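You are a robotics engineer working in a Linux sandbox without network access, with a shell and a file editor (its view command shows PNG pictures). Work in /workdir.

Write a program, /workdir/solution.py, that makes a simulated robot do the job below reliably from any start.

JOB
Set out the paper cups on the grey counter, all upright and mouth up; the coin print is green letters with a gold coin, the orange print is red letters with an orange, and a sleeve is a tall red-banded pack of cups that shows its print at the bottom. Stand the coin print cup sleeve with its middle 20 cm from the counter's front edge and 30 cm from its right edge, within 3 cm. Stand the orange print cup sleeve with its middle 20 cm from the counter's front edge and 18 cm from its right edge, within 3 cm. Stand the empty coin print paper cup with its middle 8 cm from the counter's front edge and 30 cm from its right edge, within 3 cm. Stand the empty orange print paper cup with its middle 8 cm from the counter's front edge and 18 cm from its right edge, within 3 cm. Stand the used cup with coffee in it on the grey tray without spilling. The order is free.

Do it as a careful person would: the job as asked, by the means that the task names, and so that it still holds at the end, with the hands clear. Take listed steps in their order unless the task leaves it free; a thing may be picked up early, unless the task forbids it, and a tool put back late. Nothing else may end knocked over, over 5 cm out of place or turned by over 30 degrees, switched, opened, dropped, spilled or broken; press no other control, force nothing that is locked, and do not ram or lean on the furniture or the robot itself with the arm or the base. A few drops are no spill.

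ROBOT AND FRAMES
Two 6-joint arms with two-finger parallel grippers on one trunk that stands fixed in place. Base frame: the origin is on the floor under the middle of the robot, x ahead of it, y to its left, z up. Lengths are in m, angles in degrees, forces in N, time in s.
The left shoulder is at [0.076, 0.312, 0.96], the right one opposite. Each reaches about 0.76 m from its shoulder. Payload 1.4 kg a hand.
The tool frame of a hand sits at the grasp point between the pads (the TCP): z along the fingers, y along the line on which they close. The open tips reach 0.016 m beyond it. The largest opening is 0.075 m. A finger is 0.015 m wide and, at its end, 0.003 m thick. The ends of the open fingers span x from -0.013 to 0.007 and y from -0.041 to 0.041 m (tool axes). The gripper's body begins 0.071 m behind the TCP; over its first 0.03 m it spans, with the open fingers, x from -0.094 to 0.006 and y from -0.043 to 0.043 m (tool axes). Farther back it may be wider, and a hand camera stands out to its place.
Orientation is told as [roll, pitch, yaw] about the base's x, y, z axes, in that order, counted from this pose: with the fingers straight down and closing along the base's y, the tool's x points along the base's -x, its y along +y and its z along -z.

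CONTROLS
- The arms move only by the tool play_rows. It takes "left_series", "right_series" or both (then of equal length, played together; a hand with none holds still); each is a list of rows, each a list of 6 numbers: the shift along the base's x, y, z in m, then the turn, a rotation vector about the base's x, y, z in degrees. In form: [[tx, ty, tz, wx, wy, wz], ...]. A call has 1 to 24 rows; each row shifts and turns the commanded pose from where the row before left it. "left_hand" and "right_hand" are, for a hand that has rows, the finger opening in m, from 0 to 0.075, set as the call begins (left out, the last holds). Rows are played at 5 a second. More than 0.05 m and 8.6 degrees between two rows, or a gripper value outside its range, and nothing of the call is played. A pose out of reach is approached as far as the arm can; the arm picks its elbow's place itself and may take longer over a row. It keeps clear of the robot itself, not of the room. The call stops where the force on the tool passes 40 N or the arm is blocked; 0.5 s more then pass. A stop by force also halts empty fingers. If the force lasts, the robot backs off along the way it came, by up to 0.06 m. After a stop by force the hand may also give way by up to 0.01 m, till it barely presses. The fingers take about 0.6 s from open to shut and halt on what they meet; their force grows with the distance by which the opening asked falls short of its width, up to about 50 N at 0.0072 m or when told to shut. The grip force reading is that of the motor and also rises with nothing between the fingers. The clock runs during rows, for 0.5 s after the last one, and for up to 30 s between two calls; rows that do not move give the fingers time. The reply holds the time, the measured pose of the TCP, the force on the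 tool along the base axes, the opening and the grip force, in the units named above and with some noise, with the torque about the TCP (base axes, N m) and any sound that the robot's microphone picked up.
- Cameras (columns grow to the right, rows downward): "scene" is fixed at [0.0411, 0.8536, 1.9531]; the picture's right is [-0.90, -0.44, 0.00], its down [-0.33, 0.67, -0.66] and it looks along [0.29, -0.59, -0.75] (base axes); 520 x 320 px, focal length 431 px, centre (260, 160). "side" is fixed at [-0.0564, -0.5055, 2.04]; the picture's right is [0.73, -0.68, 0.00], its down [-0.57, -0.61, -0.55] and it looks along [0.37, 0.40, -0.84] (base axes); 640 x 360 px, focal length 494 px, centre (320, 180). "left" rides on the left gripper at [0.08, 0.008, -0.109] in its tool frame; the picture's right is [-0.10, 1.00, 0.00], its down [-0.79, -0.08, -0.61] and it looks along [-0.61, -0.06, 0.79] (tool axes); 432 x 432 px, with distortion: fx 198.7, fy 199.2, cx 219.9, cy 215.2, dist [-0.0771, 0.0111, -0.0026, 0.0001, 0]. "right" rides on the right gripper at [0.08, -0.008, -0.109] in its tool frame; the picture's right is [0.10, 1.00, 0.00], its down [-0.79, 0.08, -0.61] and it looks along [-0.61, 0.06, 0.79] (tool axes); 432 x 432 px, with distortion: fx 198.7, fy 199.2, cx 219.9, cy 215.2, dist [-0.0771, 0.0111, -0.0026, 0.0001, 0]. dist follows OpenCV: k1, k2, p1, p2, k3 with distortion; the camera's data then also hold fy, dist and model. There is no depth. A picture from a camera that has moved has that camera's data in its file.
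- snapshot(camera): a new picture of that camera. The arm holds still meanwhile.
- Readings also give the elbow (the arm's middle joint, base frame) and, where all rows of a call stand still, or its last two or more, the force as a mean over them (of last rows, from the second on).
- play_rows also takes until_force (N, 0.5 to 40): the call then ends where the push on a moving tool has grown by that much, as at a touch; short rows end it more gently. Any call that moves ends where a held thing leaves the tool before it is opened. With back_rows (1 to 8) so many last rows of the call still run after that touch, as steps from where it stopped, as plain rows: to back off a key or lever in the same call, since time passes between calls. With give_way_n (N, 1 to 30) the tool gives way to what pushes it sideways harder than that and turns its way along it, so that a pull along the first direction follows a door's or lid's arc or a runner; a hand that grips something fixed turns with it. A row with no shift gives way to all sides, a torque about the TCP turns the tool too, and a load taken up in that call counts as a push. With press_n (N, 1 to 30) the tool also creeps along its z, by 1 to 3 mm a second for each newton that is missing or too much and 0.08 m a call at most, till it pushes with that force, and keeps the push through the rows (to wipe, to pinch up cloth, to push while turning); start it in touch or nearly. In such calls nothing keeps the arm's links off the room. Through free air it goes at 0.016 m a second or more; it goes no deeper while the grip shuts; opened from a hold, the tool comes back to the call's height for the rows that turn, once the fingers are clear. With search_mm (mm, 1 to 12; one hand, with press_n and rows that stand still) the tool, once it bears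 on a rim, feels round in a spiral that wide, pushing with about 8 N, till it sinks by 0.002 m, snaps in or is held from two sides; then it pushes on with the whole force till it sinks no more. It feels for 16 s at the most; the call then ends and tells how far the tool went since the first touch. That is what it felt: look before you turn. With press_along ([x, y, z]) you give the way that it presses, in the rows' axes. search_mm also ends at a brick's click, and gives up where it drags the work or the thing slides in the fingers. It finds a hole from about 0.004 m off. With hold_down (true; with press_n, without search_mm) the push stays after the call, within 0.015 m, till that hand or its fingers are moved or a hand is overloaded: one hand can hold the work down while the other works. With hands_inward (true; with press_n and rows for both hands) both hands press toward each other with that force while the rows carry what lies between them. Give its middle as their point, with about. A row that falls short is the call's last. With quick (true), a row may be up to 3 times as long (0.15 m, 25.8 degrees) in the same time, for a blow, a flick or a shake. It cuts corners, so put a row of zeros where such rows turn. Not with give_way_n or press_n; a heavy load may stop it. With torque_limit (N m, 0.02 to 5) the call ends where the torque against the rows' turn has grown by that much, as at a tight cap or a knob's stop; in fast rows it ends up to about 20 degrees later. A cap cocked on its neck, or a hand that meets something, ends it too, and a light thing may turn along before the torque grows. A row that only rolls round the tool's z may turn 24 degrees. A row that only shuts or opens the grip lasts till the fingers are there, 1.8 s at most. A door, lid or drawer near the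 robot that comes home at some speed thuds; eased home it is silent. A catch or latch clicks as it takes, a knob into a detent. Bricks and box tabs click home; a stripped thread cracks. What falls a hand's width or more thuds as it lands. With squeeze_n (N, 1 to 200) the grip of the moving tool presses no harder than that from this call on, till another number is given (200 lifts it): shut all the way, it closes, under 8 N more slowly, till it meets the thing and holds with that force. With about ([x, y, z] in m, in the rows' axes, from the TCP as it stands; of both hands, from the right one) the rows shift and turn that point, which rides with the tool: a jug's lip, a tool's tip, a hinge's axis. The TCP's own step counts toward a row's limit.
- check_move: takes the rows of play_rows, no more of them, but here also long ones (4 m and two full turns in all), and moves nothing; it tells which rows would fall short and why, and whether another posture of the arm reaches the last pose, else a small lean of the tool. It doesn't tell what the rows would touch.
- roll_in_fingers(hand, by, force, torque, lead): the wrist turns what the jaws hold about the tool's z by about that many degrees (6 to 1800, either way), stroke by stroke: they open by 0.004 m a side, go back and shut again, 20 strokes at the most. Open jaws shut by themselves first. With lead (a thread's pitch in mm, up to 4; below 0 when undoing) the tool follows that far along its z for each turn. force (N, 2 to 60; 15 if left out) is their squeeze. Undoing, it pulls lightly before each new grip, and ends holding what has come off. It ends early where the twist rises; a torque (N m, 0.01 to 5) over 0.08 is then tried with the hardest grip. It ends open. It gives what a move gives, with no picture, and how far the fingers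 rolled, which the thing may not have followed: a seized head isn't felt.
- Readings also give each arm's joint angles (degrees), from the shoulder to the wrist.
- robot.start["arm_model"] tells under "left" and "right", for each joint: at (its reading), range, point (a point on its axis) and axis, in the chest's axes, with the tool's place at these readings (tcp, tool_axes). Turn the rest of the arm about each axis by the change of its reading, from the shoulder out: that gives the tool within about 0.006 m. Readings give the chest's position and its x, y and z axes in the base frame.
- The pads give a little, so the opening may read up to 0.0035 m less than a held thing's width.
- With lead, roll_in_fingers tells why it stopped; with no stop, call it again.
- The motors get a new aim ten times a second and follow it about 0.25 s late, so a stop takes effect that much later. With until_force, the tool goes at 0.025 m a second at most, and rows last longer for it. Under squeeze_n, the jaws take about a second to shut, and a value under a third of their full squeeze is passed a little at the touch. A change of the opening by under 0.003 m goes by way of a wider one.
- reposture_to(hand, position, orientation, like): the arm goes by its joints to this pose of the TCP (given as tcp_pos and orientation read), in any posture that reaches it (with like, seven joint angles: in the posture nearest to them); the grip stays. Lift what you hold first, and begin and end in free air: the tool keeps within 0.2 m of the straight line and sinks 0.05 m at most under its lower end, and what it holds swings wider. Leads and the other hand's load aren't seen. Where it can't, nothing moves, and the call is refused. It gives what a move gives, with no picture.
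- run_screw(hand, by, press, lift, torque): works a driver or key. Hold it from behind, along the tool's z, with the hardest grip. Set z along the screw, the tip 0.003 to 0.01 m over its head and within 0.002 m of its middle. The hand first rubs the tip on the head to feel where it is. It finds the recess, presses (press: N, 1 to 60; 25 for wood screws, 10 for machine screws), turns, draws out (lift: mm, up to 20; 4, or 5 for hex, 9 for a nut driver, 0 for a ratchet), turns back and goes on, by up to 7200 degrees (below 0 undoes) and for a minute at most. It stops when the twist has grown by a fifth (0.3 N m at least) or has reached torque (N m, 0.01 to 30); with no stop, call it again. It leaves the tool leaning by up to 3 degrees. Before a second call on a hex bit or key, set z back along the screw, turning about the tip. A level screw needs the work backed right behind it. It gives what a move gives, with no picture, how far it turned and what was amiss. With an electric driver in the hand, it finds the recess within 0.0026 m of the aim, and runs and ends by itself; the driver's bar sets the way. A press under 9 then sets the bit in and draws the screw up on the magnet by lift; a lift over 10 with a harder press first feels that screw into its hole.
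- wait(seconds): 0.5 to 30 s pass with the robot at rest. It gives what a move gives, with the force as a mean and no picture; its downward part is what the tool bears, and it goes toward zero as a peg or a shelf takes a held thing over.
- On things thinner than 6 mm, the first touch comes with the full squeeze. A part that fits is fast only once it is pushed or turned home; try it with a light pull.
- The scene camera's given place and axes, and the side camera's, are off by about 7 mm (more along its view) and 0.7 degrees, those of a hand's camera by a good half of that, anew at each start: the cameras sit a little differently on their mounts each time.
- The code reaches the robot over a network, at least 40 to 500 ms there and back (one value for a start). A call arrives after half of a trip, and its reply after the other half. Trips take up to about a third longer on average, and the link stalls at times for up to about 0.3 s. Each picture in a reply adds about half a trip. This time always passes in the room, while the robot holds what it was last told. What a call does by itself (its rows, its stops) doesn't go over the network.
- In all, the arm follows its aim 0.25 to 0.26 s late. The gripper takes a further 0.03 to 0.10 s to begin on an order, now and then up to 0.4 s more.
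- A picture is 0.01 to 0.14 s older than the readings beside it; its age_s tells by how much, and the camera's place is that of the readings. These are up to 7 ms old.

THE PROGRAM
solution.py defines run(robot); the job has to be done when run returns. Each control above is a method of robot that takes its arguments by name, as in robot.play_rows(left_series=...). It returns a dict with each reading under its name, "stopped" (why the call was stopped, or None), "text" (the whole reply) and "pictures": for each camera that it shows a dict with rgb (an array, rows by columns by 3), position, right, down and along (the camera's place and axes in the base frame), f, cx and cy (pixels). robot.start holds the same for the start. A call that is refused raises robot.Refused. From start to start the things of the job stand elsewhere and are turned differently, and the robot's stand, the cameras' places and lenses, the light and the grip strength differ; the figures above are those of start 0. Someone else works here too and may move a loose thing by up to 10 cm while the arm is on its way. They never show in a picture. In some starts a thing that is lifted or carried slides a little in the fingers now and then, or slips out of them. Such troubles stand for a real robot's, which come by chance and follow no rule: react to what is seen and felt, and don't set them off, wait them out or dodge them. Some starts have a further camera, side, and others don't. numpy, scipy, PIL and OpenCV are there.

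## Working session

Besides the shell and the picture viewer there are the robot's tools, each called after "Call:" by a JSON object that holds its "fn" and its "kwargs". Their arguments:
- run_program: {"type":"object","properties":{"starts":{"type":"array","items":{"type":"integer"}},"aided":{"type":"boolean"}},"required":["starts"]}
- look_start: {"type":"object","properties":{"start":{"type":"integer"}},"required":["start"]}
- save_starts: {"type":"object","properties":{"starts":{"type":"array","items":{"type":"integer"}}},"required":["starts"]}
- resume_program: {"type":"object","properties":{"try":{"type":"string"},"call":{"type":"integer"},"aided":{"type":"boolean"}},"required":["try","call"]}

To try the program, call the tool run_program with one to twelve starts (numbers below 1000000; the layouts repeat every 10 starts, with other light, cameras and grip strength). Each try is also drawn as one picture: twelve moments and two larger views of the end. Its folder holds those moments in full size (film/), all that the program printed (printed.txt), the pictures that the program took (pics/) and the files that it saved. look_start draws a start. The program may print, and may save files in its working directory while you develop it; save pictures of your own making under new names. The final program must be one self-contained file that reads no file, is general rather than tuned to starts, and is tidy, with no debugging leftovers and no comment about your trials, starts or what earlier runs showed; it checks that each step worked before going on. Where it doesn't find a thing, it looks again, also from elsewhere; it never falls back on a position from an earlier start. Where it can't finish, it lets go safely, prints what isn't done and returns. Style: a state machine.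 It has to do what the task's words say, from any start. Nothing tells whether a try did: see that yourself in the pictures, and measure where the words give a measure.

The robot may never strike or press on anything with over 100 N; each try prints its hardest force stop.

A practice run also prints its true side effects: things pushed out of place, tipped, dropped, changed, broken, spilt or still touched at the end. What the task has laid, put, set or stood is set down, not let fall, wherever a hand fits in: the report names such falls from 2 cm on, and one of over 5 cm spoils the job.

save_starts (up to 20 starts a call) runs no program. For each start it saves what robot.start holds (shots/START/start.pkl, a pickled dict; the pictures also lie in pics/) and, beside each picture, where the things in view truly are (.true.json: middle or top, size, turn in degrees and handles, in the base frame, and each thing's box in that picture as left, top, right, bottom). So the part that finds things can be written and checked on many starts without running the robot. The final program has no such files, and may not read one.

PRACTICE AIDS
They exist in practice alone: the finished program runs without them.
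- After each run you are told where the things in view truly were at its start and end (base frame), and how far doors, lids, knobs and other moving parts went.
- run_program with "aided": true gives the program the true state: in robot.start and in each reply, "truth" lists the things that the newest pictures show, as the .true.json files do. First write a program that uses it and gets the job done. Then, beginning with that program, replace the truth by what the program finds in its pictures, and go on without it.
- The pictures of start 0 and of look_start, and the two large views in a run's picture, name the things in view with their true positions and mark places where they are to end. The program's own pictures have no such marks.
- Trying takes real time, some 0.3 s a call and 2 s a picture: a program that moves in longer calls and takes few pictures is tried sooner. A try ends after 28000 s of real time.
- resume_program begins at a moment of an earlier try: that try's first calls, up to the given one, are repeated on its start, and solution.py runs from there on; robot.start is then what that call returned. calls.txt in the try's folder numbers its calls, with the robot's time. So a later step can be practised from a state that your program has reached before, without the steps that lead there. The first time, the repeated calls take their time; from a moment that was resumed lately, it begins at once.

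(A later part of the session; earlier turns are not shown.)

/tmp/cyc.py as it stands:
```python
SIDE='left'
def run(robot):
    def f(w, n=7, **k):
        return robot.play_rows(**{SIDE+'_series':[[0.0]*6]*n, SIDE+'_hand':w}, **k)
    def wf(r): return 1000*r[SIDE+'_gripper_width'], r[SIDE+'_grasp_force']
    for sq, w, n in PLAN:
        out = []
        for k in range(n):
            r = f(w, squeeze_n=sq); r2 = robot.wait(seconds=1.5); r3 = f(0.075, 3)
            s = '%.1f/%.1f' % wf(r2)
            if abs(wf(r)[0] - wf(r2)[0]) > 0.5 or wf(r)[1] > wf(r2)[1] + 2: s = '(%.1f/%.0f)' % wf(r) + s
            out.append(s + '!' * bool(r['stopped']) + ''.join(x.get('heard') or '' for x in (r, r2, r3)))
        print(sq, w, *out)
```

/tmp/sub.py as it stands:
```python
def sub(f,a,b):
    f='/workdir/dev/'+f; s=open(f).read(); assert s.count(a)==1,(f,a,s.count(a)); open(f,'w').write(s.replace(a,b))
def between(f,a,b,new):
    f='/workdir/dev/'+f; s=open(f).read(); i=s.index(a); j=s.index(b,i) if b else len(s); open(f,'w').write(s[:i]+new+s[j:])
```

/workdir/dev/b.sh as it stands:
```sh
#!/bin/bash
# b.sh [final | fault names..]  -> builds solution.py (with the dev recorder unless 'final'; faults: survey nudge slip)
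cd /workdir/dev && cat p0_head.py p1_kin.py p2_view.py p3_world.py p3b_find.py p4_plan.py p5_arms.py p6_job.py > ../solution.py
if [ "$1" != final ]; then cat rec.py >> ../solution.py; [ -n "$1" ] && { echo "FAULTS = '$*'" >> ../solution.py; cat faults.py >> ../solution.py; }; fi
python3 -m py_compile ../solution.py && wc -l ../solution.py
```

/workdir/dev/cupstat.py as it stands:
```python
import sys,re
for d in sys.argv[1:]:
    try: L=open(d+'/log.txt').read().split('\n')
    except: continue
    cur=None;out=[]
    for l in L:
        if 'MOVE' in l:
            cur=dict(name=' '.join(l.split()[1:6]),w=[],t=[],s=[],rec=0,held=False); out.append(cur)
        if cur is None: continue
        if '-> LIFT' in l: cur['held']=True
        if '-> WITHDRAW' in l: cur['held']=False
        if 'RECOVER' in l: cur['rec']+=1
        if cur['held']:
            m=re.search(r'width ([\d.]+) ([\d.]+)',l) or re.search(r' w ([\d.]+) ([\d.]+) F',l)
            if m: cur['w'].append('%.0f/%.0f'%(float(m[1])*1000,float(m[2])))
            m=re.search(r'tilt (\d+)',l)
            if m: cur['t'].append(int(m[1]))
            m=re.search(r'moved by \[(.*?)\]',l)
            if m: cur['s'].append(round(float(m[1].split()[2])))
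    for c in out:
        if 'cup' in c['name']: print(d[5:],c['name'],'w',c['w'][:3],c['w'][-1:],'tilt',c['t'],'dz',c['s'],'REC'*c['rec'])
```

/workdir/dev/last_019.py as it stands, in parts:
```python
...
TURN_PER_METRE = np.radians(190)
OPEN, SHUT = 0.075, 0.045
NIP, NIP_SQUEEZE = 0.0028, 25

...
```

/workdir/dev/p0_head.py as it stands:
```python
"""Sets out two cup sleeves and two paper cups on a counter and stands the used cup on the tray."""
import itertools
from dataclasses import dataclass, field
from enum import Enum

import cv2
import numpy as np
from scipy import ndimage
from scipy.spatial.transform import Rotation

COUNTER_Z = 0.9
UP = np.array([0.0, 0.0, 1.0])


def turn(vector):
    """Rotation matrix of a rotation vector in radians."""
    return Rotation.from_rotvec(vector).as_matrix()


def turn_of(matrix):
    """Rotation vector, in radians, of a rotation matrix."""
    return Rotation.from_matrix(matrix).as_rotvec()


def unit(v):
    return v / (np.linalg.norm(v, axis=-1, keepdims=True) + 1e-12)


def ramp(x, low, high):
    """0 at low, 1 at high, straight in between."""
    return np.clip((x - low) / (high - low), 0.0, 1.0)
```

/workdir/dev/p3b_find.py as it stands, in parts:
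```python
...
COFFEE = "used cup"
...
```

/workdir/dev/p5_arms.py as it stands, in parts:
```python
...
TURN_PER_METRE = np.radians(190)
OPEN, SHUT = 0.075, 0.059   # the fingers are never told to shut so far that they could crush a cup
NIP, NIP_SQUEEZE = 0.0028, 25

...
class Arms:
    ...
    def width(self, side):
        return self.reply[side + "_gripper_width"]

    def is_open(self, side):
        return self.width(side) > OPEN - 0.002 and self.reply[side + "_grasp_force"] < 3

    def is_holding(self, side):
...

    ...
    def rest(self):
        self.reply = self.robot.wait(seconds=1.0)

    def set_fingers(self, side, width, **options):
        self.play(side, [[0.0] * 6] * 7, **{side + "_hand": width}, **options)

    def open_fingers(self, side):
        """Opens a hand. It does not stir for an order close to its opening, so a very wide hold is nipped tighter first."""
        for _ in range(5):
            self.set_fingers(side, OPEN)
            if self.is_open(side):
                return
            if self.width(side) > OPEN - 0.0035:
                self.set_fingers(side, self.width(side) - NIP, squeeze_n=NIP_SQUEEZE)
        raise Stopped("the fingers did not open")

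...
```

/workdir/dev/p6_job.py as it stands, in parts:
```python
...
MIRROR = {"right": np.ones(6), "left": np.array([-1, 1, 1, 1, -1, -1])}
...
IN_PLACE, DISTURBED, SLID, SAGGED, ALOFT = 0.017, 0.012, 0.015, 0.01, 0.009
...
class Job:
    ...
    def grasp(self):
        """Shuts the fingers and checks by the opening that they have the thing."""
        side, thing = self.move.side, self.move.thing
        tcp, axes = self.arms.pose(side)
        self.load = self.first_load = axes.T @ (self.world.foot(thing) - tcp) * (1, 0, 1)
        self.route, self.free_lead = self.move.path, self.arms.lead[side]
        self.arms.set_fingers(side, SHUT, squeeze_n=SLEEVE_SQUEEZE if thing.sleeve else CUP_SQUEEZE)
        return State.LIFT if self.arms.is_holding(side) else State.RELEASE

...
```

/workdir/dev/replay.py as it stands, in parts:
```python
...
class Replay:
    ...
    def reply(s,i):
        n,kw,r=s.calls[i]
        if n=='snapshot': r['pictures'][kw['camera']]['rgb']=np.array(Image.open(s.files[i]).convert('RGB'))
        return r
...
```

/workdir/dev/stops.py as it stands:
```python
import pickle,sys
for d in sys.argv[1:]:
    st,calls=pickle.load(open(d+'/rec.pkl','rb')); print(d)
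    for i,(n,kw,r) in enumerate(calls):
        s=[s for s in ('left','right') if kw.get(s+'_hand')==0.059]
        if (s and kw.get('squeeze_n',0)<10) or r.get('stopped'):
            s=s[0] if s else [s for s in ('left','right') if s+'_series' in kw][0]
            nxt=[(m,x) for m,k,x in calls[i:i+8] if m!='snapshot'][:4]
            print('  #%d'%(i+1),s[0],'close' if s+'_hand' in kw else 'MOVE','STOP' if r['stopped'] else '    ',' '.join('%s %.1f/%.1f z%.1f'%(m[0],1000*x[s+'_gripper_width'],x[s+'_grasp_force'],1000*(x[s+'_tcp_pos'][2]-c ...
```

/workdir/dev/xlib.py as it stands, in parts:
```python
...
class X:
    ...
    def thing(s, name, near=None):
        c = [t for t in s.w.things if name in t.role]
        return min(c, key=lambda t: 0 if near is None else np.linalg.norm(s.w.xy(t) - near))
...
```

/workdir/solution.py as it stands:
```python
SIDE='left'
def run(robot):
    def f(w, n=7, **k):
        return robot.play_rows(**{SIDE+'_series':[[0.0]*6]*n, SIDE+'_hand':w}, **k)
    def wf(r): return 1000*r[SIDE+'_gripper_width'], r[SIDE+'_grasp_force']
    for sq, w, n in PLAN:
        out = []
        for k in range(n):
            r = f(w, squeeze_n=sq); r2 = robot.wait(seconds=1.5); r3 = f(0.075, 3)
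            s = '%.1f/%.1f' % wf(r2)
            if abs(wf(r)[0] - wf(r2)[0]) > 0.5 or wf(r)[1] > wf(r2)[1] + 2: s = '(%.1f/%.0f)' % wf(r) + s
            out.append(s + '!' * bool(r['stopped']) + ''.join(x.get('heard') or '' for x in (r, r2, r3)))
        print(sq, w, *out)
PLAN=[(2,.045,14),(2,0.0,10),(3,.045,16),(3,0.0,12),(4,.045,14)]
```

Call:
{"fn": "resume_program", "kwargs": {"try": "031_start70", "call": 207}}

```text
start 70: the program ran to its end; ended at 703 s after 198 calls; force stops 0; side effects: cup broken; picture: runs/033_start70/film.png
truly, at the start (base frame, m): orange print paper cup middle [0.53, 0.036, 0.939], turned -141.0 degrees; tray top [0.544, 0.326, 0.904], turned 177.0 degrees; orange print paper cup middle [0.63, -0.131, 0.939], turned 176.0 degrees; service counter top [0.48, 0.44, 0.9], turned -90.0 degrees; coin print paper cup middle [0.394, 0.054, 0.939], turned 0.0 degrees; coin print cup sleeve middle [0.658, -0.005, 1.002], turned -82.0 degrees; orange print cup sleeve middle [0.597, -0.25, 1.005], turned -107.0 degrees; sorting tray middle [0.544, 0.326, 0.911], turned 177.0 degrees; microfibre cloth middle [0.51, 0.669, 0.903], its own corners [[0.345, 0.839, 0.903], [0.343, 0.515, 0.904], [0.666, 0.507, 0.903], [0.668, 0.829, 0.905]], 100% lying open; right stock cupboard door middle [0.394, -0.084, 0.51], turned to 0.0 degrees (shut 0.0, open 108.0); ink pad middle [0.76, -0.254, 0.908], turned -90.0 degrees
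truly, at the end (base frame, m): orange print paper cup middle [0.545, 0.275, 0.943], turned -117.0 degrees; tray top [0.544, 0.326, 0.904], turned 177.0 degrees; orange print paper cup middle [0.429, -0.15, 0.939], turned 168.0 degrees; service counter top [0.48, 0.44, 0.9], turned -90.0 degrees; coin print paper cup middle [0.402, 0.051, 0.939], turned -10.0 degrees; coin print cup sleeve middle [0.551, -0.031, 1.002], turned -37.0 degrees; orange print cup sleeve middle [0.551, -0.148, 1.005], turned -94.0 degrees; sorting tray middle [0.544, 0.326, 0.911], turned 177.0 degrees; rubber stamp middle [0.78, -0.124, 0.939], turned -90.0 degrees
truly, parts that move: right stock cupboard door turns from 0 (shut) to 108 (open) degrees: 0 at the start, 0 to 0 on the way, 0 at the end
2 0.045 62.6/2.3 64.1/1.6 62.2/1.3 60.0/2.3 62.8/1.9 59.9/3.0 63.9/1.3 63.3/1.3 60.9/2.5 64.0/1.3 60.8/2.7 64.1/1.4 60.6/3.3 62.8/2.3
2 0.0 64.2/1.1 60.2/2.8 63.9/1.2 64.4/1.3 60.9/2.2 61.0/3.4 64.3/1.7 62.2/2.6 64.2/1.5 62.1/1.7
3 0.045 60.5/3.0 (57.1/11)56.5/5.1 59.8/2.8 62.4/1.4 58.0/3.8 58.0/3.6 59.2/3.7 62.2/1.8 58.2/4.0 58.4/4.1 58.4/3.8 58.7/3.9 (56.2/15)54.5/5.9 58.1/3.2 58.0/2.9 57.2/3.7
3 0.0 (55.8/17)55.2/4.8 58.0/2.8 (54.9/11)56.1/4.9 57.0/3.5 58.0/3.3 58.1/3.0 58.1/2.7 58.0/3.0 58.5/3.5 58.3/3.2 (54.9/14)49.5/6.9crack (55.2/12)47.6/11.8
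4 0.045 (50.6/15)50.1/5.7 52.1/4.1 52.7/2.8 (50.1/14)48.1/7.1 (50.7/15)48.2/6.8 (49.7/13)48.5/6.0 (49.3/14)48.8/6.4 48.4/7.5 50.8/4.0 51.1/4.1 49.6/5.7 (48.8/9)48.2/7.3 51.4/3.5 50.1/4.7
```

```bash
cd /workdir; (cat /tmp/cyc.py; echo "PLAN=[(1.5,.054,12),(2,.054,16),(2.5,.054,24),(3,.054,20)]") > solution.py
```

```text
(no output)
```

Call:
{"fn": "resume_program", "kwargs": {"try": "031_start70", "call": 207}}

```text
start 70: the program ran to its end; ended at 730 s after 216 calls; force stops 0; side effects: cup broken; picture: runs/034_start70/film.png
truly, at the start (base frame, m): orange print paper cup middle [0.53, 0.036, 0.939], turned -141.0 degrees; tray top [0.544, 0.326, 0.904], turned 177.0 degrees; orange print paper cup middle [0.63, -0.131, 0.939], turned 176.0 degrees; service counter top [0.48, 0.44, 0.9], turned -90.0 degrees; coin print paper cup middle [0.394, 0.054, 0.939], turned 0.0 degrees; coin print cup sleeve middle [0.658, -0.005, 1.002], turned -82.0 degrees; orange print cup sleeve middle [0.597, -0.25, 1.005], turned -107.0 degrees; sorting tray middle [0.544, 0.326, 0.911], turned 177.0 degrees; microfibre cloth middle [0.51, 0.669, 0.903], its own corners [[0.345, 0.839, 0.903], [0.343, 0.515, 0.904], [0.666, 0.507, 0.903], [0.668, 0.829, 0.905]], 100% lying open; right stock cupboard door middle [0.394, -0.084, 0.51], turned to 0.0 degrees (shut 0.0, open 108.0); ink pad middle [0.76, -0.254, 0.908], turned -90.0 degrees
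truly, at the end (base frame, m): orange print paper cup middle [0.545, 0.275, 0.943], turned -117.0 degrees; tray top [0.544, 0.326, 0.904], turned 177.0 degrees; orange print paper cup middle [0.429, -0.15, 0.939], turned 168.0 degrees; service counter top [0.48, 0.44, 0.9], turned -90.0 degrees; coin print paper cup middle [0.404, 0.049, 0.939], turned -8.0 degrees; coin print cup sleeve middle [0.551, -0.031, 1.002], turned -37.0 degrees; orange print cup sleeve middle [0.551, -0.148, 1.005], turned -94.0 degrees; sorting tray middle [0.544, 0.326, 0.911], turned 177.0 degrees; rubber stamp middle [0.78, -0.124, 0.939], turned -90.0 degrees
truly, parts that move: right stock cupboard door turns from 0 (shut) to 108 (open) degrees: 0 at the start, 0 to 0 on the way, 0 at the end
1.5 0.054 61.7/2.2 62.2/2.8 64.4/1.0 65.0/1.0 60.6/2.5 63.0/1.3 61.6/1.8 (65.0/1)60.5/2.5 64.9/1.1 61.6/2.5 61.0/2.8 61.5/2.4
2 0.054 62.0/1.7 59.6/3.1 64.1/1.3 60.6/2.8 63.1/2.3 64.2/1.4 60.7/2.4 64.4/2.1 61.2/2.7 61.2/2.9 61.0/2.3 61.8/2.2 64.0/1.3 61.5/2.9 60.8/3.1 64.1/1.5
2.5 0.054 60.9/3.2 59.9/3.2 59.7/3.7 59.6/3.1 59.6/3.1 60.4/3.0 60.9/3.0 61.4/2.6 61.1/3.1 60.2/3.4 60.9/2.9 61.1/2.9 60.9/2.9 61.0/2.6 60.1/3.1 (62.7/14)60.3/2.8 60.7/2.9 59.7/4.0 (57.1/14)57.4/5.4 60.8/2.8 60.2/3.2 (57.0/12)55.1/5.1 57.6/2.8 60.5/1.8
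3 0.054 (58.8/7)57.4/3.5 58.3/2.5 58.2/2.6 (57.9/13)56.5/4.4 (61.7/1)57.3/4.0 58.1/2.8 (55.3/15)59.2/0.7crack 54.3/2.7 (55.7/12)54.1/3.1! 54.7/2.0! 54.3/1.8 (46.4/12)54.5/2.5! (54.6/1)55.3/1.6! 54.5/1.8 (61.7/0)54.6/13.7! 53.7/1.8! 54.4/1.5! (57.3/0)54.3/1.6! (54.8/13)54.6/2.3! 54.8/1.9!
```

Call:
{"fn": "resume_program", "kwargs": {"try": "031_start74", "call": 37}}

```text
start 74: the program ran to its end; ended at 563 s after 216 calls; force stops 0; side effects: none; picture: runs/035_start74/film.png
truly, at the start (base frame, m): 
truly, at the end (base frame, m): orange print paper cup middle [0.614, -0.02, 0.939], turned -90.0 degrees; tray top [0.559, 0.225, 0.904], turned 2.0 degrees; orange print paper cup middle [0.693, -0.193, 0.939], turned -156.0 degrees; service counter top [0.43, 0.34, 0.9], turned -90.0 degrees; coin print paper cup middle [0.525, -0.051, 0.939], turned 140.0 degrees; coin print cup sleeve middle [0.735, -0.075, 1.002], turned -116.0 degrees; orange print cup sleeve middle [0.69, -0.314, 1.005], turned -142.0 degrees; sorting tray middle [0.559, 0.225, 0.911], turned 2.0 degrees; rubber stamp middle [0.854, -0.19, 0.939], turned -90.0 degrees; ink pad middle [0.834, -0.32, 0.908], turned -90.0 degrees
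1.5 0.054 61.1/1.7 61.4/2.0 62.4/2.0 63.9/1.2 64.0/1.6 61.3/2.2 61.3/1.8 63.9/1.5 64.3/1.2 61.3/2.6 61.3/1.7 61.1/2.2
2 0.054 61.2/2.4 61.4/2.2 61.4/1.9 61.4/2.5 63.5/1.2 59.6/3.3 60.4/2.5 61.7/1.9 63.4/1.4 61.8/1.5 61.0/2.1 62.3/1.4 59.6/3.0 64.1/0.6 59.5/2.8 61.0/2.4
2.5 0.054 62.5/1.4 62.5/1.7 62.4/1.7 62.5/1.4 60.6/2.4 62.6/2.2 62.4/1.4 62.3/1.7 (59.6/2)56.1/5.5 61.6/2.0 60.0/2.4 57.9/4.0 60.4/2.6 62.0/1.6 57.1/4.4 58.5/3.5 62.2/1.2 57.9/3.2 61.0/1.2 57.6/3.2 59.6/2.1 56.6/4.0 53.3/0.0 53.5/0.0
3 0.054 53.4/0.0 53.6/0.1 53.7/0.0 53.6/0.1 53.8/0.0 53.7/0.0 53.6/0.2 53.4/0.1 53.8/0.0 53.2/0.0 54.1/0.1 53.7/0.1 54.1/0.1 53.8/0.1 53.8/0.0 54.2/0.0 54.0/0.0 54.0/0.0 53.8/0.1 54.4/0.0
```

```bash
cd /workdir/dev && python3 - <<'E'
from sub import *
sub('p5_arms.py', "OPEN, SHUT = 0.075, 0.059   # the fingers are never told to shut so far that they could crush a cup\n", "OPEN, SHUT = 0.075, 0.045\n")
sub('p5_arms.py', 'return not self.is_open(side) and (self.width(side) > SHUT + 0.003 or self.reply[side + "_grasp_force"] > 1)', 'return self.width(side) > SHUT + 0.004 and not self.is_open(side)')
sub('p5_arms.py', '''    def open_fingers(self, side):''', '''    def shut_fingers(self, side, squeeze):
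        """Shuts a hand and lets it settle; a soft cup gives way, so the fingers may lose touch with it for a moment."""
        with contextlib.suppress(Stopped):
            self.set_fingers(side, SHUT, squeeze_n=squeeze)
        self.rest()

    def open_fingers(self, side):''')
sub('p0_head.py', "import itertools\n", "import contextlib\nimport itertools\n")
sub('p6_job.py', "SLEEVE_SQUEEZE, CUP_SQUEEZE = 20, 4    # a single paper cup is soft", "SLEEVE_SQUEEZE, CUP_SQUEEZE, COFFEE_SQUEEZE = 20, 2, 2.5   # a single paper cup is easily dented")
sub('p6_job.py', "self.arms.set_fingers(side, SHUT, squeeze_n=SLEEVE_SQUEEZE if thing.sleeve else CUP_SQUEEZE)", "self.arms.shut_fingers(side, SLEEVE_SQUEEZE if thing.sleeve else COFFEE_SQUEEZE if thing.role == COFFEE else CUP_SQUEEZE)")
E
sed -i 's/==0.059/==0.045/' stops.py; ./b.sh
```

```text
1743 ../solution.py
```

Call:
{"fn": "run_program", "kwargs": {"starts": [78,79,80,81,82,83,84,85]}}

```text
start 78: the program ran to its end; ended at 368 s after 229 calls; force stops 0; side effects: none; picture: runs/036_start78/film.png
truly, at the start (base frame, m): orange print paper cup middle [0.551, -0.011, 0.939], turned 81.0 degrees; tray top [0.523, 0.257, 0.904], turned 3.0 degrees; orange print paper cup middle [0.635, -0.159, 0.939], turned 59.0 degrees; service counter top [0.48, 0.39, 0.9], turned -90.0 degrees; coin print paper cup middle [0.448, -0.01, 0.939], turned 101.0 degrees; coin print cup sleeve middle [0.675, -0.031, 1.002], turned 48.0 degrees; orange print cup sleeve middle [0.607, -0.303, 1.005], turned -96.0 degrees; microfibre cloth middle [0.51, 0.619, 0.903], its own corners [[0.345, 0.789, 0.903], [0.343, 0.465, 0.904], [0.666, 0.457, 0.903], [0.668, 0.779, 0.905]], 100% lying open; sorting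 tray middle [0.523, 0.257, 0.911], turned 3.0 degrees; right stock cupboard door middle [0.394, -0.134, 0.51], turned to 0.0 degrees (shut 0.0, open 108.0); ink pad middle [0.76, -0.301, 0.908], turned -90.0 degrees
truly, at the end (base frame, m): orange print paper cup middle [0.524, 0.215, 0.943], turned 82.0 degrees; tray top [0.523, 0.257, 0.904], turned 3.0 degrees; orange print paper cup middle [0.434, -0.199, 0.939], turned 82.0 degrees; service counter top [0.48, 0.39, 0.9], turned -90.0 degrees; coin print paper cup middle [0.431, -0.079, 0.939], turned 101.0 degrees; coin print cup sleeve middle [0.55, -0.084, 1.002], turned 16.0 degrees; orange print cup sleeve middle [0.553, -0.199, 1.005], turned -75.0 degrees; sorting tray middle [0.523, 0.257, 0.911], turned 3.0 degrees
truly, parts that move: right stock cupboard door turns from 0 (shut) to 108 (open) degrees: 0 at the start, 0 to 0 on the way, 0 at the end; light switch rocker turns from -7 (shut) to 7 (open) degrees: 7 at the start, 7 to 7 on the way, 7 at the end
All five things stand in their places.

start 79: the program ran to its end; ended at 300 s after 252 calls; force stops 0; side effects: none; picture: runs/036_start79/film.png
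truly, at the start (base frame, m): orange print paper cup middle [0.586, 0.02, 0.939], turned -140.0 degrees; tray top [0.568, 0.264, 0.904], turned -175.0 degrees; orange print paper cup middle [0.66, -0.11, 0.939], turned 108.0 degrees; service counter top [0.48, 0.39, 0.9], turned -90.0 degrees; coin print paper cup middle [0.435, 0.01, 0.939], turned 142.0 degrees; coin print cup sleeve middle [0.703, -0.01, 1.002], turned -90.0 degrees; orange print cup sleeve middle [0.635, -0.26, 1.005], turned 171.0 degrees; microfibre cloth middle [0.51, 0.619, 0.903], its own corners [[0.345, 0.789, 0.903], [0.343, 0.465, 0.904], [0.666, 0.457, 0.903], [0.668, 0.779, 0.905]], 100% lying open; sorting tray middle [0.568, 0.264, 0.911], turned -175.0 degrees; right stock cupboard door middle [0.394, -0.134, 0.51], turned to 0.0 degrees (shut 0.0, open 108.0)
truly, at the end (base frame, m): orange print paper cup middle [0.525, 0.211, 0.943], turned -178.0 degrees; tray top [0.568, 0.264, 0.904], turned -175.0 degrees; orange print paper cup middle [0.431, -0.197, 0.939], turned 130.0 degrees; service counter top [0.48, 0.39, 0.9], turned -90.0 degrees; coin print paper cup middle [0.431, -0.08, 0.939], turned 143.0 degrees; coin print cup sleeve middle [0.551, -0.08, 1.002], turned -39.0 degrees; orange print cup sleeve middle [0.548, -0.2, 1.005], turned -179.0 degrees; sorting tray middle [0.568, 0.264, 0.911], turned -175.0 degrees
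truly, parts that move: right stock cupboard door turns from 0 (shut) to 108 (open) degrees: 0 at the start, 0 to 0 on the way, 0 at the end; light switch rocker turns from -7 (shut) to 7 (open) degrees: 7 at the start, 7 to 7 on the way, 7 at the end
All five things stand in their places.

start 80: the program ran to its end; ended at 327 s after 236 calls; force stops 0; side effects: none; picture: runs/036_start80/film.png
truly, at the start (base frame, m): orange print paper cup middle [0.53, 0.036, 0.939], turned -141.0 degrees; tray top [0.544, 0.326, 0.904], turned 177.0 degrees; orange print paper cup middle [0.63, -0.131, 0.939], turned 176.0 degrees; service counter top [0.48, 0.44, 0.9], turned -90.0 degrees; coin print paper cup middle [0.394, 0.054, 0.939], turned 0.0 degrees; coin print cup sleeve middle [0.658, -0.005, 1.002], turned -82.0 degrees; orange print cup sleeve middle [0.597, -0.25, 1.005], turned -107.0 degrees; sorting tray middle [0.544, 0.326, 0.911], turned 177.0 degrees; microfibre cloth middle [0.51, 0.669, 0.903], its own corners [[0.345, 0.839, 0.903], [0.343, 0.515, 0.904], [0.666, 0.507, 0.903], [0.668, 0.829, 0.905]], 100% lying open; right stock cupboard door middle [0.394, -0.084, 0.51], turned to 0.0 degrees (shut 0.0, open 108.0); ink pad middle [0.76, -0.254, 0.908], turned -90.0 degrees
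truly, at the end (base frame, m): orange print paper cup middle [0.505, 0.28, 0.943], turned -119.0 degrees; tray top [0.544, 0.326, 0.904], turned 177.0 degrees; orange print paper cup middle [0.433, -0.149, 0.939], turned 176.0 degrees; service counter top [0.48, 0.44, 0.9], turned -90.0 degrees; coin print paper cup middle [0.429, -0.032, 0.939], turned 2.0 degrees; coin print cup sleeve middle [0.551, -0.033, 1.002], turned -56.0 degrees; orange print cup sleeve middle [0.547, -0.151, 1.005], turned -86.0 degrees; sorting tray middle [0.544, 0.326, 0.911], turned 177.0 degrees
truly, parts that move: right stock cupboard door turns from 0 (shut) to 108 (open) degrees: 0 at the start, 0 to 0 on the way, 0 at the end; light switch rocker turns from -7 (shut) to 7 (open) degrees: 7 at the start, 7 to 7 on the way, 7 at the end
All five things stand in their places.

start 81: the program ran to its end; ended at 321 s after 228 calls; force stops 0; side effects: none; picture: runs/036_start81/film.png
truly, at the start (base frame, m): orange print paper cup middle [0.512, 0.03, 0.939], turned -90.0 degrees; tray top [0.689, 0.255, 0.904], turned -4.0 degrees; orange print paper cup middle [0.583, -0.111, 0.939], turned -131.0 degrees; service counter top [0.48, 0.39, 0.9], turned -90.0 degrees; coin print paper cup middle [0.397, 0.037, 0.939], turned 163.0 degrees; coin print cup sleeve middle [0.631, 0.013, 1.002], turned -154.0 degrees; orange print cup sleeve middle [0.579, -0.27, 1.005], turned -43.0 degrees; microfibre cloth middle [0.51, 0.619, 0.903], its own corners [[0.345, 0.789, 0.903], [0.343, 0.465, 0.904], [0.666, 0.457, 0.903], [0.668, 0.779, 0.905]], 100% lying open; sorting tray middle [0.689, 0.255, 0.911], turned -4.0 degrees; left stock cupboard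 door middle [0.394, 0.314, 0.51], turned to 0.0 degrees (shut 0.0, open 108.0); ink pad middle [0.732, -0.27, 0.908], turned -90.0 degrees; right stock cupboard door middle [0.394, -0.134, 0.51], turned to 0.0 degrees (shut 0.0, open 108.0)
truly, at the end (base frame, m): orange print paper cup middle [0.596, 0.204, 0.943], turned -82.0 degrees; tray top [0.689, 0.255, 0.904], turned -4.0 degrees; orange print paper cup middle [0.434, -0.199, 0.939], turned -131.0 degrees; service counter top [0.48, 0.39, 0.9], turned -90.0 degrees; coin print paper cup middle [0.431, -0.08, 0.939], turned 159.0 degrees; coin print cup sleeve middle [0.555, -0.079, 1.002], turned 155.0 degrees; orange print cup sleeve middle [0.551, -0.197, 1.005], turned -29.0 degrees
truly, parts that move: left stock cupboard door turns from 0 (shut) to 108 (open) degrees: 0 at the start, 0 to 0 on the way, 0 at the end; right stock cupboard door turns from 0 (shut) to 108 (open) degrees: 0 at the start, 0 to 0 on the way, 0 at the end; light switch rocker turns from -7 (shut) to 7 (open) degrees: 7 at the start, 7 to 7 on the way, 7 at the end
All five things stand in their places.

start 82: the program ran to its end; ended at 285 s after 235 calls; force stops 0; side effects: none; picture: runs/036_start82/film.png
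truly, at the start (base frame, m): orange print paper cup middle [0.569, -0.037, 0.939], turned -158.0 degrees; tray top [0.631, 0.211, 0.904], turned -6.0 degrees; orange print paper cup middle [0.673, -0.208, 0.939], turned 176.0 degrees; service counter top [0.48, 0.34, 0.9], turned -90.0 degrees; coin print paper cup middle [0.465, -0.02, 0.939], turned -90.0 degrees; coin print cup sleeve middle [0.697, -0.074, 1.002], turned 39.0 degrees; orange print cup sleeve middle [0.647, -0.319, 1.005], turned -105.0 degrees; sorting tray middle [0.631, 0.211, 0.911], turned -6.0 degrees; microfibre cloth middle [0.51, 0.569, 0.903], its own corners [[0.345, 0.739, 0.903], [0.343, 0.415, 0.904], [0.666, 0.407, 0.903], [0.668, 0.729, 0.905]], 100% lying open; left stock cupboard door middle [0.394, 0.264, 0.51], turned to 0.0 degrees (shut 0.0, open 108.0); right stock cupboard door middle [0.394, -0.184, 0.51], turned to 0.0 degrees (shut 0.0, open 108.0)
truly, at the end (base frame, m): orange print paper cup middle [0.531, 0.175, 0.943], turned -144.0 degrees; tray top [0.631, 0.211, 0.904], turned -6.0 degrees; orange print paper cup middle [0.428, -0.246, 0.939], turned -136.0 degrees; service counter top [0.48, 0.34, 0.9], turned -90.0 degrees; coin print paper cup middle [0.43, -0.128, 0.939], turned -90.0 degrees; coin print cup sleeve middle [0.548, -0.128, 1.002], turned 68.0 degrees; orange print cup sleeve middle [0.552, -0.249, 1.005], turned -96.0 degrees; microfibre cloth middle [0.51, 0.569, 0.903], its own corners [[0.345, 0.739, 0.903], [0.343, 0.415, 0.904], [0.666, 0.407, 0.903], [0.668, 0.729, 0.905]], 100% lying open
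truly, parts that move: left stock cupboard door turns from 0 (shut) to 108 (open) degrees: 0 at the start, 0 to 0 on the way, 0 at the end; right stock cupboard door turns from 0 (shut) to 108 (open) degrees: 0 at the start, 0 to 0 on the way, 0 at the end; light switch rocker turns from -7 (shut) to 7 (open) degrees: 7 at the start, 7 to 7 on the way, 7 at the end
All five things stand in their places.

start 83: the program ran to its end; ended at 321 s after 239 calls; force stops 0; side effects: none; picture: runs/036_start83/film.png
truly, at the start (base frame, m): orange print paper cup middle [0.561, 0.013, 0.939], turned -156.0 degrees; tray top [0.677, 0.27, 0.904], turned -176.0 degrees; orange print paper cup middle [0.673, -0.105, 0.939], turned 96.0 degrees; service counter top [0.48, 0.39, 0.9], turned -90.0 degrees; coin print paper cup middle [0.448, 0.008, 0.939], turned 82.0 degrees; coin print cup sleeve middle [0.699, -0.01, 1.002], turned -90.0 degrees; orange print cup sleeve middle [0.647, -0.248, 1.005], turned -105.0 degrees; sorting tray middle [0.677, 0.27, 0.911], turned -176.0 degrees; microfibre cloth middle [0.51, 0.619, 0.903], its own corners [[0.345, 0.789, 0.903], [0.343, 0.465, 0.904], [0.666, 0.457, 0.903], [0.668, 0.779, 0.905]], 100% lying open; left stock cupboard door middle [0.394, 0.314, 0.51], turned to 0.0 degrees (shut 0.0, open 108.0); right stock cupboard door middle [0.394, -0.134, 0.51], turned to 0.0 degrees (shut 0.0, open 108.0)
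truly, at the end (base frame, m): orange print paper cup middle [0.584, 0.225, 0.943], turned -134.0 degrees; tray top [0.677, 0.27, 0.904], turned -176.0 degrees; orange print paper cup middle [0.43, -0.198, 0.939], turned 109.0 degrees; service counter top [0.48, 0.39, 0.9], turned -90.0 degrees; coin print paper cup middle [0.433, -0.079, 0.939], turned 79.0 degrees; coin print cup sleeve middle [0.553, -0.077, 1.002], turned -52.0 degrees; orange print cup sleeve middle [0.552, -0.197, 1.005], turned -98.0 degrees
truly, parts that move: left stock cupboard door turns from 0 (shut) to 108 (open) degrees: 0 at the start, 0 to 0 on the way, 0 at the end; right stock cupboard door turns from 0 (shut) to 108 (open) degrees: 0 at the start, 0 to 0 on the way, 0 at the end; light switch rocker turns from -7 (shut) to 7 (open) degrees: 7 at the start, 7 to 7 on the way, 7 at the end
All five things stand in their places.

start 84: the program ran to its end; ended at 277 s after 251 calls; force stops 0; side effects: none; picture: runs/036_start84/film.png
truly, at the start (base frame, m): 
truly, at the end (base frame, m): orange print paper cup middle [0.556, 0.174, 0.943], turned -120.0 degrees; tray top [0.559, 0.225, 0.904], turned 1.0 degrees; orange print paper cup middle [0.383, -0.247, 0.939], turned -110.0 degrees; service counter top [0.43, 0.34, 0.9], turned -90.0 degrees; coin print paper cup middle [0.376, -0.131, 0.939], turned 108.0 degrees; coin print cup sleeve middle [0.503, -0.131, 1.002], turned -69.0 degrees; orange print cup sleeve middle [0.501, -0.248, 1.005], turned -131.0 degrees; sorting tray middle [0.559, 0.225, 0.911], turned 1.0 degrees; microfibre cloth middle [0.46, 0.569, 0.903], its own corners [[0.295, 0.739, 0.903], [0.293, 0.415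, 0.904], [0.616, 0.407, 0.903], [0.618, 0.729, 0.905]], 100% lying open
truly, parts that move: right stock cupboard door turns from 0 (shut) to 108 (open) degrees: 0 at the start, 0 to 0 on the way, 0 at the end; light switch rocker turns from -7 (shut) to 7 (open) degrees: 7 at the start, 7 to 7 on the way, 7 at the end
All five things stand in their places.

start 85: the program ran to its end; ended at 304 s after 237 calls; force stops 0; side effects: none; picture: runs/036_start85/film.png
truly, at the start (base frame, m): 
truly, at the end (base frame, m): orange print paper cup middle [0.612, 0.17, 0.943], turned -135.0 degrees; tray top [0.656, 0.21, 0.904], turned 0.0 degrees; orange print paper cup middle [0.379, -0.25, 0.939], turned 149.0 degrees; service counter top [0.43, 0.34, 0.9], turned -90.0 degrees; coin print paper cup middle [0.374, -0.13, 0.939], turned -165.0 degrees; coin print cup sleeve middle [0.501, -0.126, 1.002], turned 70.0 degrees; orange print cup sleeve middle [0.501, -0.249, 1.005], turned 17.0 degrees; microfibre cloth middle [0.46, 0.569, 0.903], its own corners [[0.295, 0.739, 0.903], [0.293, 0.415, 0.904], [0.616, 0.407, 0.903], [0.618, 0.729, 0.905]], 100% lying open
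truly, parts that move: right stock cupboard door turns from 0 (shut) to 108 (open) degrees: 0 at the start, 0 to 0 on the way, 0 at the end; light switch rocker turns from -7 (shut) to 7 (open) degrees: 7 at the start, 7 to 7 on the way, 7 at the end
All five things stand in their places.
```

```bash
cd /workdir; python3 dev/stops.py runs/036* | cut -c1-130; grep -c RECOVER runs/036*/log.txt; grep -H "SHIFT\|!!" runs/036*/log.txt; python3 dev/cupstat.py runs/036* | cut -c1-150; ls runs/036_start78
```

```text
runs/036_start78
  #38 l close      p 60.5/2.6 z0.0 w 60.5/2.4 z0.0 p 60.5/2.5 z15.8 p 60.5/3.1 z19.8
  #75 l close      p 59.3/3.1 z0.0 w 59.0/3.4 z0.0 p 59.0/3.0 z28.3 p 59.0/3.1 z36.2
  #122 r close      p 61.3/2.0 z0.0 w 61.3/2.3 z0.0 p 61.3/2.9 z17.0 p 61.3/2.7 z16.8
runs/036_start79
  #49 r close      p 62.3/1.5 z0.0 w 62.3/1.8 z0.1 p 62.3/1.5 z16.5 p 62.3/1.9 z17.1
  #89 l close      p 61.5/2.3 z0.0 w 61.5/1.8 z0.0 p 61.5/2.6 z28.4 p 61.5/2.3 z34.7
  #133 r close      p 59.8/3.8 z0.0 w 59.8/3.2 z-0.1 p 59.9/3.7 z17.6 p 59.8/3.2 z17.6
runs/036_start80
  #38 r close      p 64.5/1.9 z0.0 w 64.5/1.6 z0.0 p 64.5/1.7 z13.2 p 64.5/1.3 z23.5
  #126 l close      p 63.1/1.9 z0.0 w 63.1/1.7 z0.0 p 63.1/1.3 z31.1 p 63.1/1.1 z35.6
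  #214 l close      p 62.7/1.4 z0.0 w 62.7/2.2 z0.0 p 62.7/1.0 z16.0 p 62.7/1.4 z19.7
runs/036_start81
  #38 r close      p 59.4/3.2 z0.0 w 59.4/3.0 z0.0 p 59.4/3.8 z15.6 p 59.4/2.5 z15.5
  #162 l close      p 59.2/3.5 z0.0 w 59.4/3.3 z0.1 p 59.4/2.9 z17.0 p 59.4/3.4 z16.4
  #202 l close      p 62.6/1.6 z0.0 w 62.6/1.7 z0.0 p 62.6/1.7 z29.7 p 62.6/2.0 z37.1
runs/036_start82
  #38 r close      p 62.5/1.7 z0.0 w 62.5/2.0 z0.0 p 62.5/2.0 z16.6 p 62.5/1.5 z16.9
  #78 l close      p 61.4/2.3 z0.0 w 61.4/2.6 z0.0 p 61.4/3.0 z29.0 p 61.4/2.9 z36.2
  #122 r close      p 61.5/3.4 z0.0 w 61.5/3.0 z0.0 p 61.5/2.9 z16.8 p 61.5/3.2 z15.3
runs/036_start83
  #38 l close      p 62.6/1.9 z0.0 w 62.2/1.1 z0.0 p 62.2/1.5 z16.1 p 62.2/1.5 z20.3
  #78 l close      p 61.7/2.0 z0.0 w 61.7/2.1 z0.0 p 61.7/2.2 z30.6 p 61.7/2.3 z37.8
  #122 r close      p 61.1/2.7 z0.0 w 61.1/2.5 z0.0 p 61.1/2.3 z21.0 p 61.1/2.7 z16.9
runs/036_start84
  #38 r close      p 61.5/2.2 z0.0 w 61.5/1.7 z0.0 p 61.5/2.4 z13.1 p 61.5/2.5 z16.0
  #79 l close      p 62.7/2.6 z0.0 w 62.7/2.0 z0.0 p 62.7/1.9 z27.7 p 62.7/1.6 z34.2
  #123 r close      p 61.6/2.5 z0.0 w 61.6/1.9 z0.0 p 61.6/2.2 z16.5 p 61.7/1.8 z19.0
runs/036_start85
  #38 r close      p 63.1/10.6 z0.0 w 58.8/3.8 z0.2 p 58.8/3.5 z15.5 p 58.8/3.7 z19.6
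  #78 l close      p 62.8/2.1 z0.0 w 62.8/2.0 z0.0 p 62.8/1.3 z27.5 p 62.8/1.9 z35.0
  #122 r close      p 62.6/2.4 z0.0 w 62.6/3.2 z0.0 p 62.6/2.9 z21.6 p 62.6/3.5 z15.0
runs/036_start78/log.txt:0
runs/036_start79/log.txt:0
runs/036_start80/log.txt:0
runs/036_start81/log.txt:0
runs/036_start82/log.txt:0
runs/036_start83/log.txt:0
runs/036_start84/log.txt:0
runs/036_start85/log.txt:0
036_start78 coin cup left dip 45 w ['60/2', '60/2', '60/2'] ['60/3'] tilt [] dz [-1, 0] 
036_start78 used cup left dip 45 w ['59/3', '59/3', '59/3'] ['59/4'] tilt [] dz [0, 0, 0, 0, 0] 
036_start78 orange cup right dip 45 w ['61/2', '61/3', '61/2'] ['61/2'] tilt [] dz [1, 0, 0, 0] 
036_start79 coin cup right dip 45 w ['62/2', '62/2', '62/2'] ['62/2'] tilt [] dz [0, 0, 0] 
036_start79 used cup left dip 45 w ['62/2', '62/2', '62/2'] ['62/2'] tilt [] dz [0, 1, 1, 1] 
036_start79 orange cup right dip 32 w ['60/3', '60/4', '60/3'] ['60/4'] tilt [] dz [-1, 0, 0, 0, 0] 
036_start80 orange cup right dip 32 w ['64/2', '64/2', '64/1'] ['64/1'] tilt [] dz [-1, 0, 0, 0] 
036_start80 used cup left dip 45 w ['63/2', '63/1', '63/2'] ['63/2'] tilt [] dz [-1, 0, 0, 0, -1] 
036_start80 coin cup left dip 45 w ['63/2', '63/1', '63/2'] ['63/2'] tilt [] dz [-1, 1, 0] 
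036_start81 orange cup right dip 45 w ['59/3', '59/4', '59/3'] ['59/3'] tilt [] dz [2, 0, 0, -1] 
036_start81 coin cup left dip 45 w ['59/3', '59/3', '59/3'] ['59/3'] tilt [] dz [0, 1, 0] 
036_start81 used cup left dip 45 w ['63/2', '63/2', '63/1'] ['63/2'] tilt [] dz [0, 0, 0, 1] 
036_start82 coin cup right dip 45 w ['62/2', '62/2', '62/2'] ['62/2'] tilt [] dz [1, 0, 0] 
036_start82 used cup left dip 45 w ['61/3', '61/3', '61/3'] ['61/3'] tilt [] dz [-2, 2, 1, -1] 
036_start82 orange cup right dip 21 w ['62/3', '62/3', '62/3'] ['62/3'] tilt [] dz [1, 0, 0, 0, 0, 0] 
036_start83 coin cup left dip 45 w ['62/1', '62/2', '58/3'] ['58/4'] tilt [] dz [0, 1, 1] 
036_start83 used cup left dip 45 w ['62/2', '62/2', '62/2'] ['62/2'] tilt [] dz [0, 1, -1, 1] 
036_start83 orange cup right dip 32 w ['61/2', '61/2', '61/2'] ['61/3'] tilt [] dz [0, -1, -1, 0, -1] 
036_start84 coin cup right dip 45 w ['62/2', '62/2', '62/2'] ['62/2'] tilt [] dz [-1, 0, 1] 
036_start84 used cup left dip 32 w ['63/2', '63/2', '63/2'] ['63/2'] tilt [] dz [0, 0, -1, -1] 
036_start84 orange cup right dip 32 w ['62/2', '62/2', '62/2'] ['62/2'] tilt [] dz [0, 1, 0, 0, 0, 0] 
036_start85 coin cup right dip 45 w ['59/4', '59/4', '59/4'] ['59/4'] tilt [] dz [0, 0, -1] 
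036_start85 used cup left dip 32 w ['63/2', '63/2', '63/2'] ['63/2'] tilt [] dz [0, -1, -1, -1] 
036_start85 orange cup right dip 21 w ['63/3', '63/3', '63/3'] ['63/3'] tilt [] dz [-1, 0, 0, 0, 0, 0] 
calls.txt
film
film.png
log.txt
pics
printed.txt
rec.pkl
solution.py
```

```bash
cd /workdir && grep -H "SHIFT" runs/031*/log.txt | head; for s in 77; do grep "MOVE\|SHIFT\|RECOVER" runs/031_start$s/log.txt | cut -c1-110; done; grep -n "survey \|discover" runs/036_start79/log.txt runs/031_start77/log.txt | cut -c1-220; dev/b.sh nudge
```

```text
runs/031_start77/log.txt:   SHIFT 0.01900657780874812
   MOVE coin cup right dip 45 head [37.5 37.5] to [ 0.38  -0.129] n 8 cost 2.8
   MOVE used cup left dip 45 head [-30.  -67.5] to [0.52  0.185] n 13 cost 12.1
   MOVE used cup left dip 45 head [-37.5 -67.5] to [0.52  0.185] n 13 cost 24.7
   MOVE used cup left dip 32 head [ -7.5 -52.5] to [0.565 0.185] n 14 cost 15.5
== -> RECOVER t=235.2 call 173 real 432
   SHIFT 0.01900657780874812
   MOVE used cup left dip 45 head [-22.5   0. ] to [0.52  0.185] n 14 cost 20.6
   MOVE orange cup right dip 32 head [15.  37.5] to [ 0.384 -0.247] n 21 cost 19.1
   MOVE orange sleeve right dip 8 head [45. 60.] to [ 0.502 -0.247] n 11 cost 18.1
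   MOVE coin sleeve left dip 8 head [-22.5 -60. ] to [ 0.502 -0.127] n 14 cost 19.3
runs/036_start79/log.txt:2:   discover [(True, array([ 0.709, -0.015])), (True, array([ 0.643, -0.268])), (False, array([0.44, 0.  ])), (False, array([0.592, 0.015])), (False, array([ 0.666, -0.119]))]
runs/036_start79/log.txt:3:   discover [(True, array([ 0.709, -0.015])), (True, array([ 0.643, -0.268])), (False, array([0.44, 0.  ])), (False, array([0.592, 0.014])), (False, array([ 0.666, -0.119]))]
runs/036_start79/log.txt:4:   discover [(True, array([ 0.639, -0.263])), (True, array([ 0.707, -0.012])), (False, array([0.439, 0.007])), (False, array([0.588, 0.018])), (False, array([ 0.664, -0.114]))]
runs/036_start79/log.txt:5:   survey the prints and the coffee 7 ['0.67 0.75 0.82 0.75 0.81 0.87', '0.74 0.73 0.84 0.74 0.76 0.87', '0.75 0.74 0.82 0.76 0.65 0.87', '0.72 0.70 0.80 0.78 0.75 0.87', '0.74 0.73 0.80 0.80 0
runs/036_start79/log.txt:6:   discover [(True, array([ 0.637, -0.262])), (True, array([ 0.706, -0.011])), (False, array([0.437, 0.009])), (False, array([0.589, 0.018])), (False, array([ 0.663, -0.113]))]
runs/036_start79/log.txt:7:   survey None 12 ['0.67 0.75 0.82 0.74 0.81 0.87', '0.74 0.71 0.85 0.72 0.76 0.87', '0.75 0.73 0.82 0.76 0.66 0.87', '0.72 0.71 0.81 0.76 0.75 0.87', '0.74 0.73 0.80 0.80 0.74 0.85', '0.77 0.7
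runs/031_start77/log.txt:2:   discover [(True, array([ 0.664, -0.322])), (True, array([ 0.707, -0.073])), (False, array([ 0.693, -0.192])), (False, array([ 0.45 , -0.025])), (False, array([ 0.607, -0.03 ]))]
runs/031_start77/log.txt:3:   discover [(True, array([ 0.664, -0.322])), (True, array([ 0.707, -0.073])), (False, array([ 0.693, -0.192])), (False, array([ 0.45 , -0.025])), (False, array([ 0.607, -0.03 ]))]
runs/031_start77/log.txt:4:   discover [(True, array([ 0.659, -0.302])), (True, array([ 0.707, -0.063])), (False, array([ 0.453, -0.019])), (False, array([ 0.605, -0.022])), (False, array([ 0.691, -0.169]))]
runs/031_start77/log.txt:5:   survey the prints and the coffee 7 ['0.73 0.72 0.79 0.80 0.82 0.86', '0.64 0.73 0.83 0.75 0.73', '0.74 0.71 0.80 0.74 0.61 0.87', '0.74 0.70 0.78 0.71 0.77 0.86', '0.76 0.73 0.77 0.77 0.74 0
runs/031_start77/log.txt:6:   discover [(True, array([ 0.66, -0.3 ])), (True, array([ 0.706, -0.062])), (False, array([ 0.453, -0.017])), (False, array([ 0.605, -0.019])), (False, array([ 0.688, -0.166]))]
runs/031_start77/log.txt:7:   survey None 12 ['0.73 0.73 0.80 0.80 0.82 0.87', '0.65 0.71 0.83 0.75 0.72', '0.74 0.70 0.80 0.75 0.61 0.87', '0.75 0.71 0.77 0.71 0.77 0.86', '0.76 0.72 0.77 0.77 0.73 0.86', '0.74 0.73 0.8
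1793 ../solution.py
```

```bash
cd /workdir && n=$(grep -n "RECOVER" runs/031_start77/log.txt | head -1 | cut -d: -f1); sed -n "$((n-14)),$((n+50))p" runs/031_start77/log.txt | grep -v weak | cut -c1-150; grep -h "survey " runs/0{19,26,27,31,36}*/log.txt | cut -c1-40 | sed 's/\[.*//' | sort | uniq -c
```

```text
   look #87 left stray [ 0.2 -2.1 -0.8] [ 0.2  0.2 -0. ] os:0.90/0.77 cs:0.13/0.77 oc:0.94/0.75 counter:0.21/0.87
   look #88 scene stray [-0.1 -0.1  0.1] [-0.  0. -0.] os:0.84/0.71 cs:0.37/0.72 counter:0.25/0.87
      target  miss 
   held: moved by [-1.9  2.1 -3. ] foot z 32.8 clear 0.73
== -> CARRY t=231.9 call 170 real 424
      leg off [ 1.2  1.3 -2.5] w 0.0606
   look #89 left stray [ 0.5 -1.2 -0.8] [ 0.1  0.1 -0.2] os:0.47/0.75 cc:0.60/0.78 counter:0.33/0.87
   look #90 scene stray [-0. -0.  0.] [-0.  0. -0.] os:1.00/0.71 cs:0.64/0.68 oc:0.45/0.84 counter:0.31/0.87
      target  miss 
   held: moved by [ 2.1 -9.7  3.2] foot z 38.6 clear 0.68
== -> RECOVER t=235.2 call 173 real 432
   look #91 left stray [ 0.3 -1.5 -0.9] [ 0.1  0.1 -0.2] os:0.47/0.75 cc:0.60/0.79 oc:0.13/0.31 counter:0.33/0.87
   look #92 scene stray [-0.  0. -0.] [-0.  0.  0.] os:1.00/0.71 cs:0.64/0.67 oc:0.45/0.84 counter:0.31/0.86
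      target  miss 
   held: moved by [-2.5  1.2 -0. ] foot z 38.8 clear 0.70
      leg off [ 0.3 -0.3 -0.3] w 0.0606
== -> SET_DOWN t=240.1 call 177 real 441
   line l off [-0.4 -0.6  0.2] [-0.  -0.1  0.1] lead [ 0.1 -0.4 -0.8 -0.6 -0.2 -0. ] w 0.0606 3.4 F [-1.5, 0.8, 0.2]
   line l off [ 6.   1.6 10.8] [-0.7 -1.8 -0.3] lead [ 0.2 -0.2 -0.4  0.   0.   0.2] w 0.0605 3.5 F [0.5, 0.1, 4.8]
   line l off [ 4.3  4.2 10. ] [-0.3 -2.1 -0.2] lead [ 0.2  0.  -0.   0.7  0.1  0.2] w 0.0604 2.8 F [-1.6, -1.3, 2.3]
   line l off [4.  4.7 9.3] [-0.1 -2.4 -0.4] lead [ 0.2  0.2  0.2  1.5  0.3 -0.1] w 0.0604 3.0 F [-0.5, -1.0, 2.9]
   look #93 left stray [-0.5 -1.9  1.1] [-0.1 -0.3 -0.3] os:0.40/0.66 cc:0.53/0.65 oc:0.19/0.65 counter:0.34/0.86
   look #94 scene stray [-0.  -0.1  0.1] [-0.  0. -0.] os:1.00/0.72 cs:0.70/0.71 oc:0.69/0.81 counter:0.35/0.87
      target  miss 
   held: moved by [-4.   3.2  3. ] foot z 16.0 clear 0.62
== -> LIFT t=245.8 call 183 real 461
   width 0.0604 3.0
   line l off [-0.2  1.2 -1.2] [0.1 0.1 0.2] lead [ 0.  -0.5 -0.8 -0.6 -0.3 -0. ] w 0.0604 2.9 F [-3.0, -0.6, -3.6]
   look #95 left stray [-0.2 -0.9 -0.2] [ 0.1  0.1 -0.1] os:0.46/0.71 cc:0.47/0.75 oc:0.23/0.64 counter:0.34/0.87
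   look #96 scene stray [-0. -0.  0.] [-0.  0. -0.] os:1.00/0.71 cs:0.63/0.68 oc:0.44/0.85 counter:0.30/0.87
      target  miss 
   held: moved by [ 0.2 -0.2  0.5] foot z 35.8 clear 0.62
== -> CARRY t=249.1 call 186 real 475
      leg off [-0.6 -0.3 -1.4] w 0.0604
   look #97 left stray [ 1.4  0.2 -0.1] [0.1 0.2 0.1] os:0.87/0.77 oc:0.89/0.72 counter:0.21/0.87
   look #98 scene stray [-0.1 -0.   0. ] [-0.  0. -0.] os:0.90/0.70 cs:0.43/0.67 counter:0.25/0.87
      target  miss 
   held: moved by [-0.6  0.5 -5. ] foot z 31.5 clear 0.57
== -> CARRY t=252.2 call 189 real 493
      leg off [-0.2 -2.   0.2] w 0.0604
   look #99 left stray [-0.1  1.8  0.4] [0.3 0.2 0.1] os:1.00/0.78 cs:0.25/0.79 oc:1.00/0.76
   look #100 scene stray [0.2 0.1 0. ] [ 0. -0.  0.] os:0.45/0.66 cs:0.62/0.66
      target  miss 
   held: moved by [-1.6 -0.7 -0. ] foot z 38.7 clear 0.58
== -> CARRY t=255.4 call 192 real 505
      leg off [-0.8 -0.5 -0.1] w 0.0604
   look #101 left stray [ 0.8  0.9 -0.5] [0.1 0.3 0. ] os:0.80/0.79 cs:0.16/0.58 oc:1.00/0.79
      2    survey None 12 
     36    survey None 7 
      2    survey the prints and the coffee 7 
```

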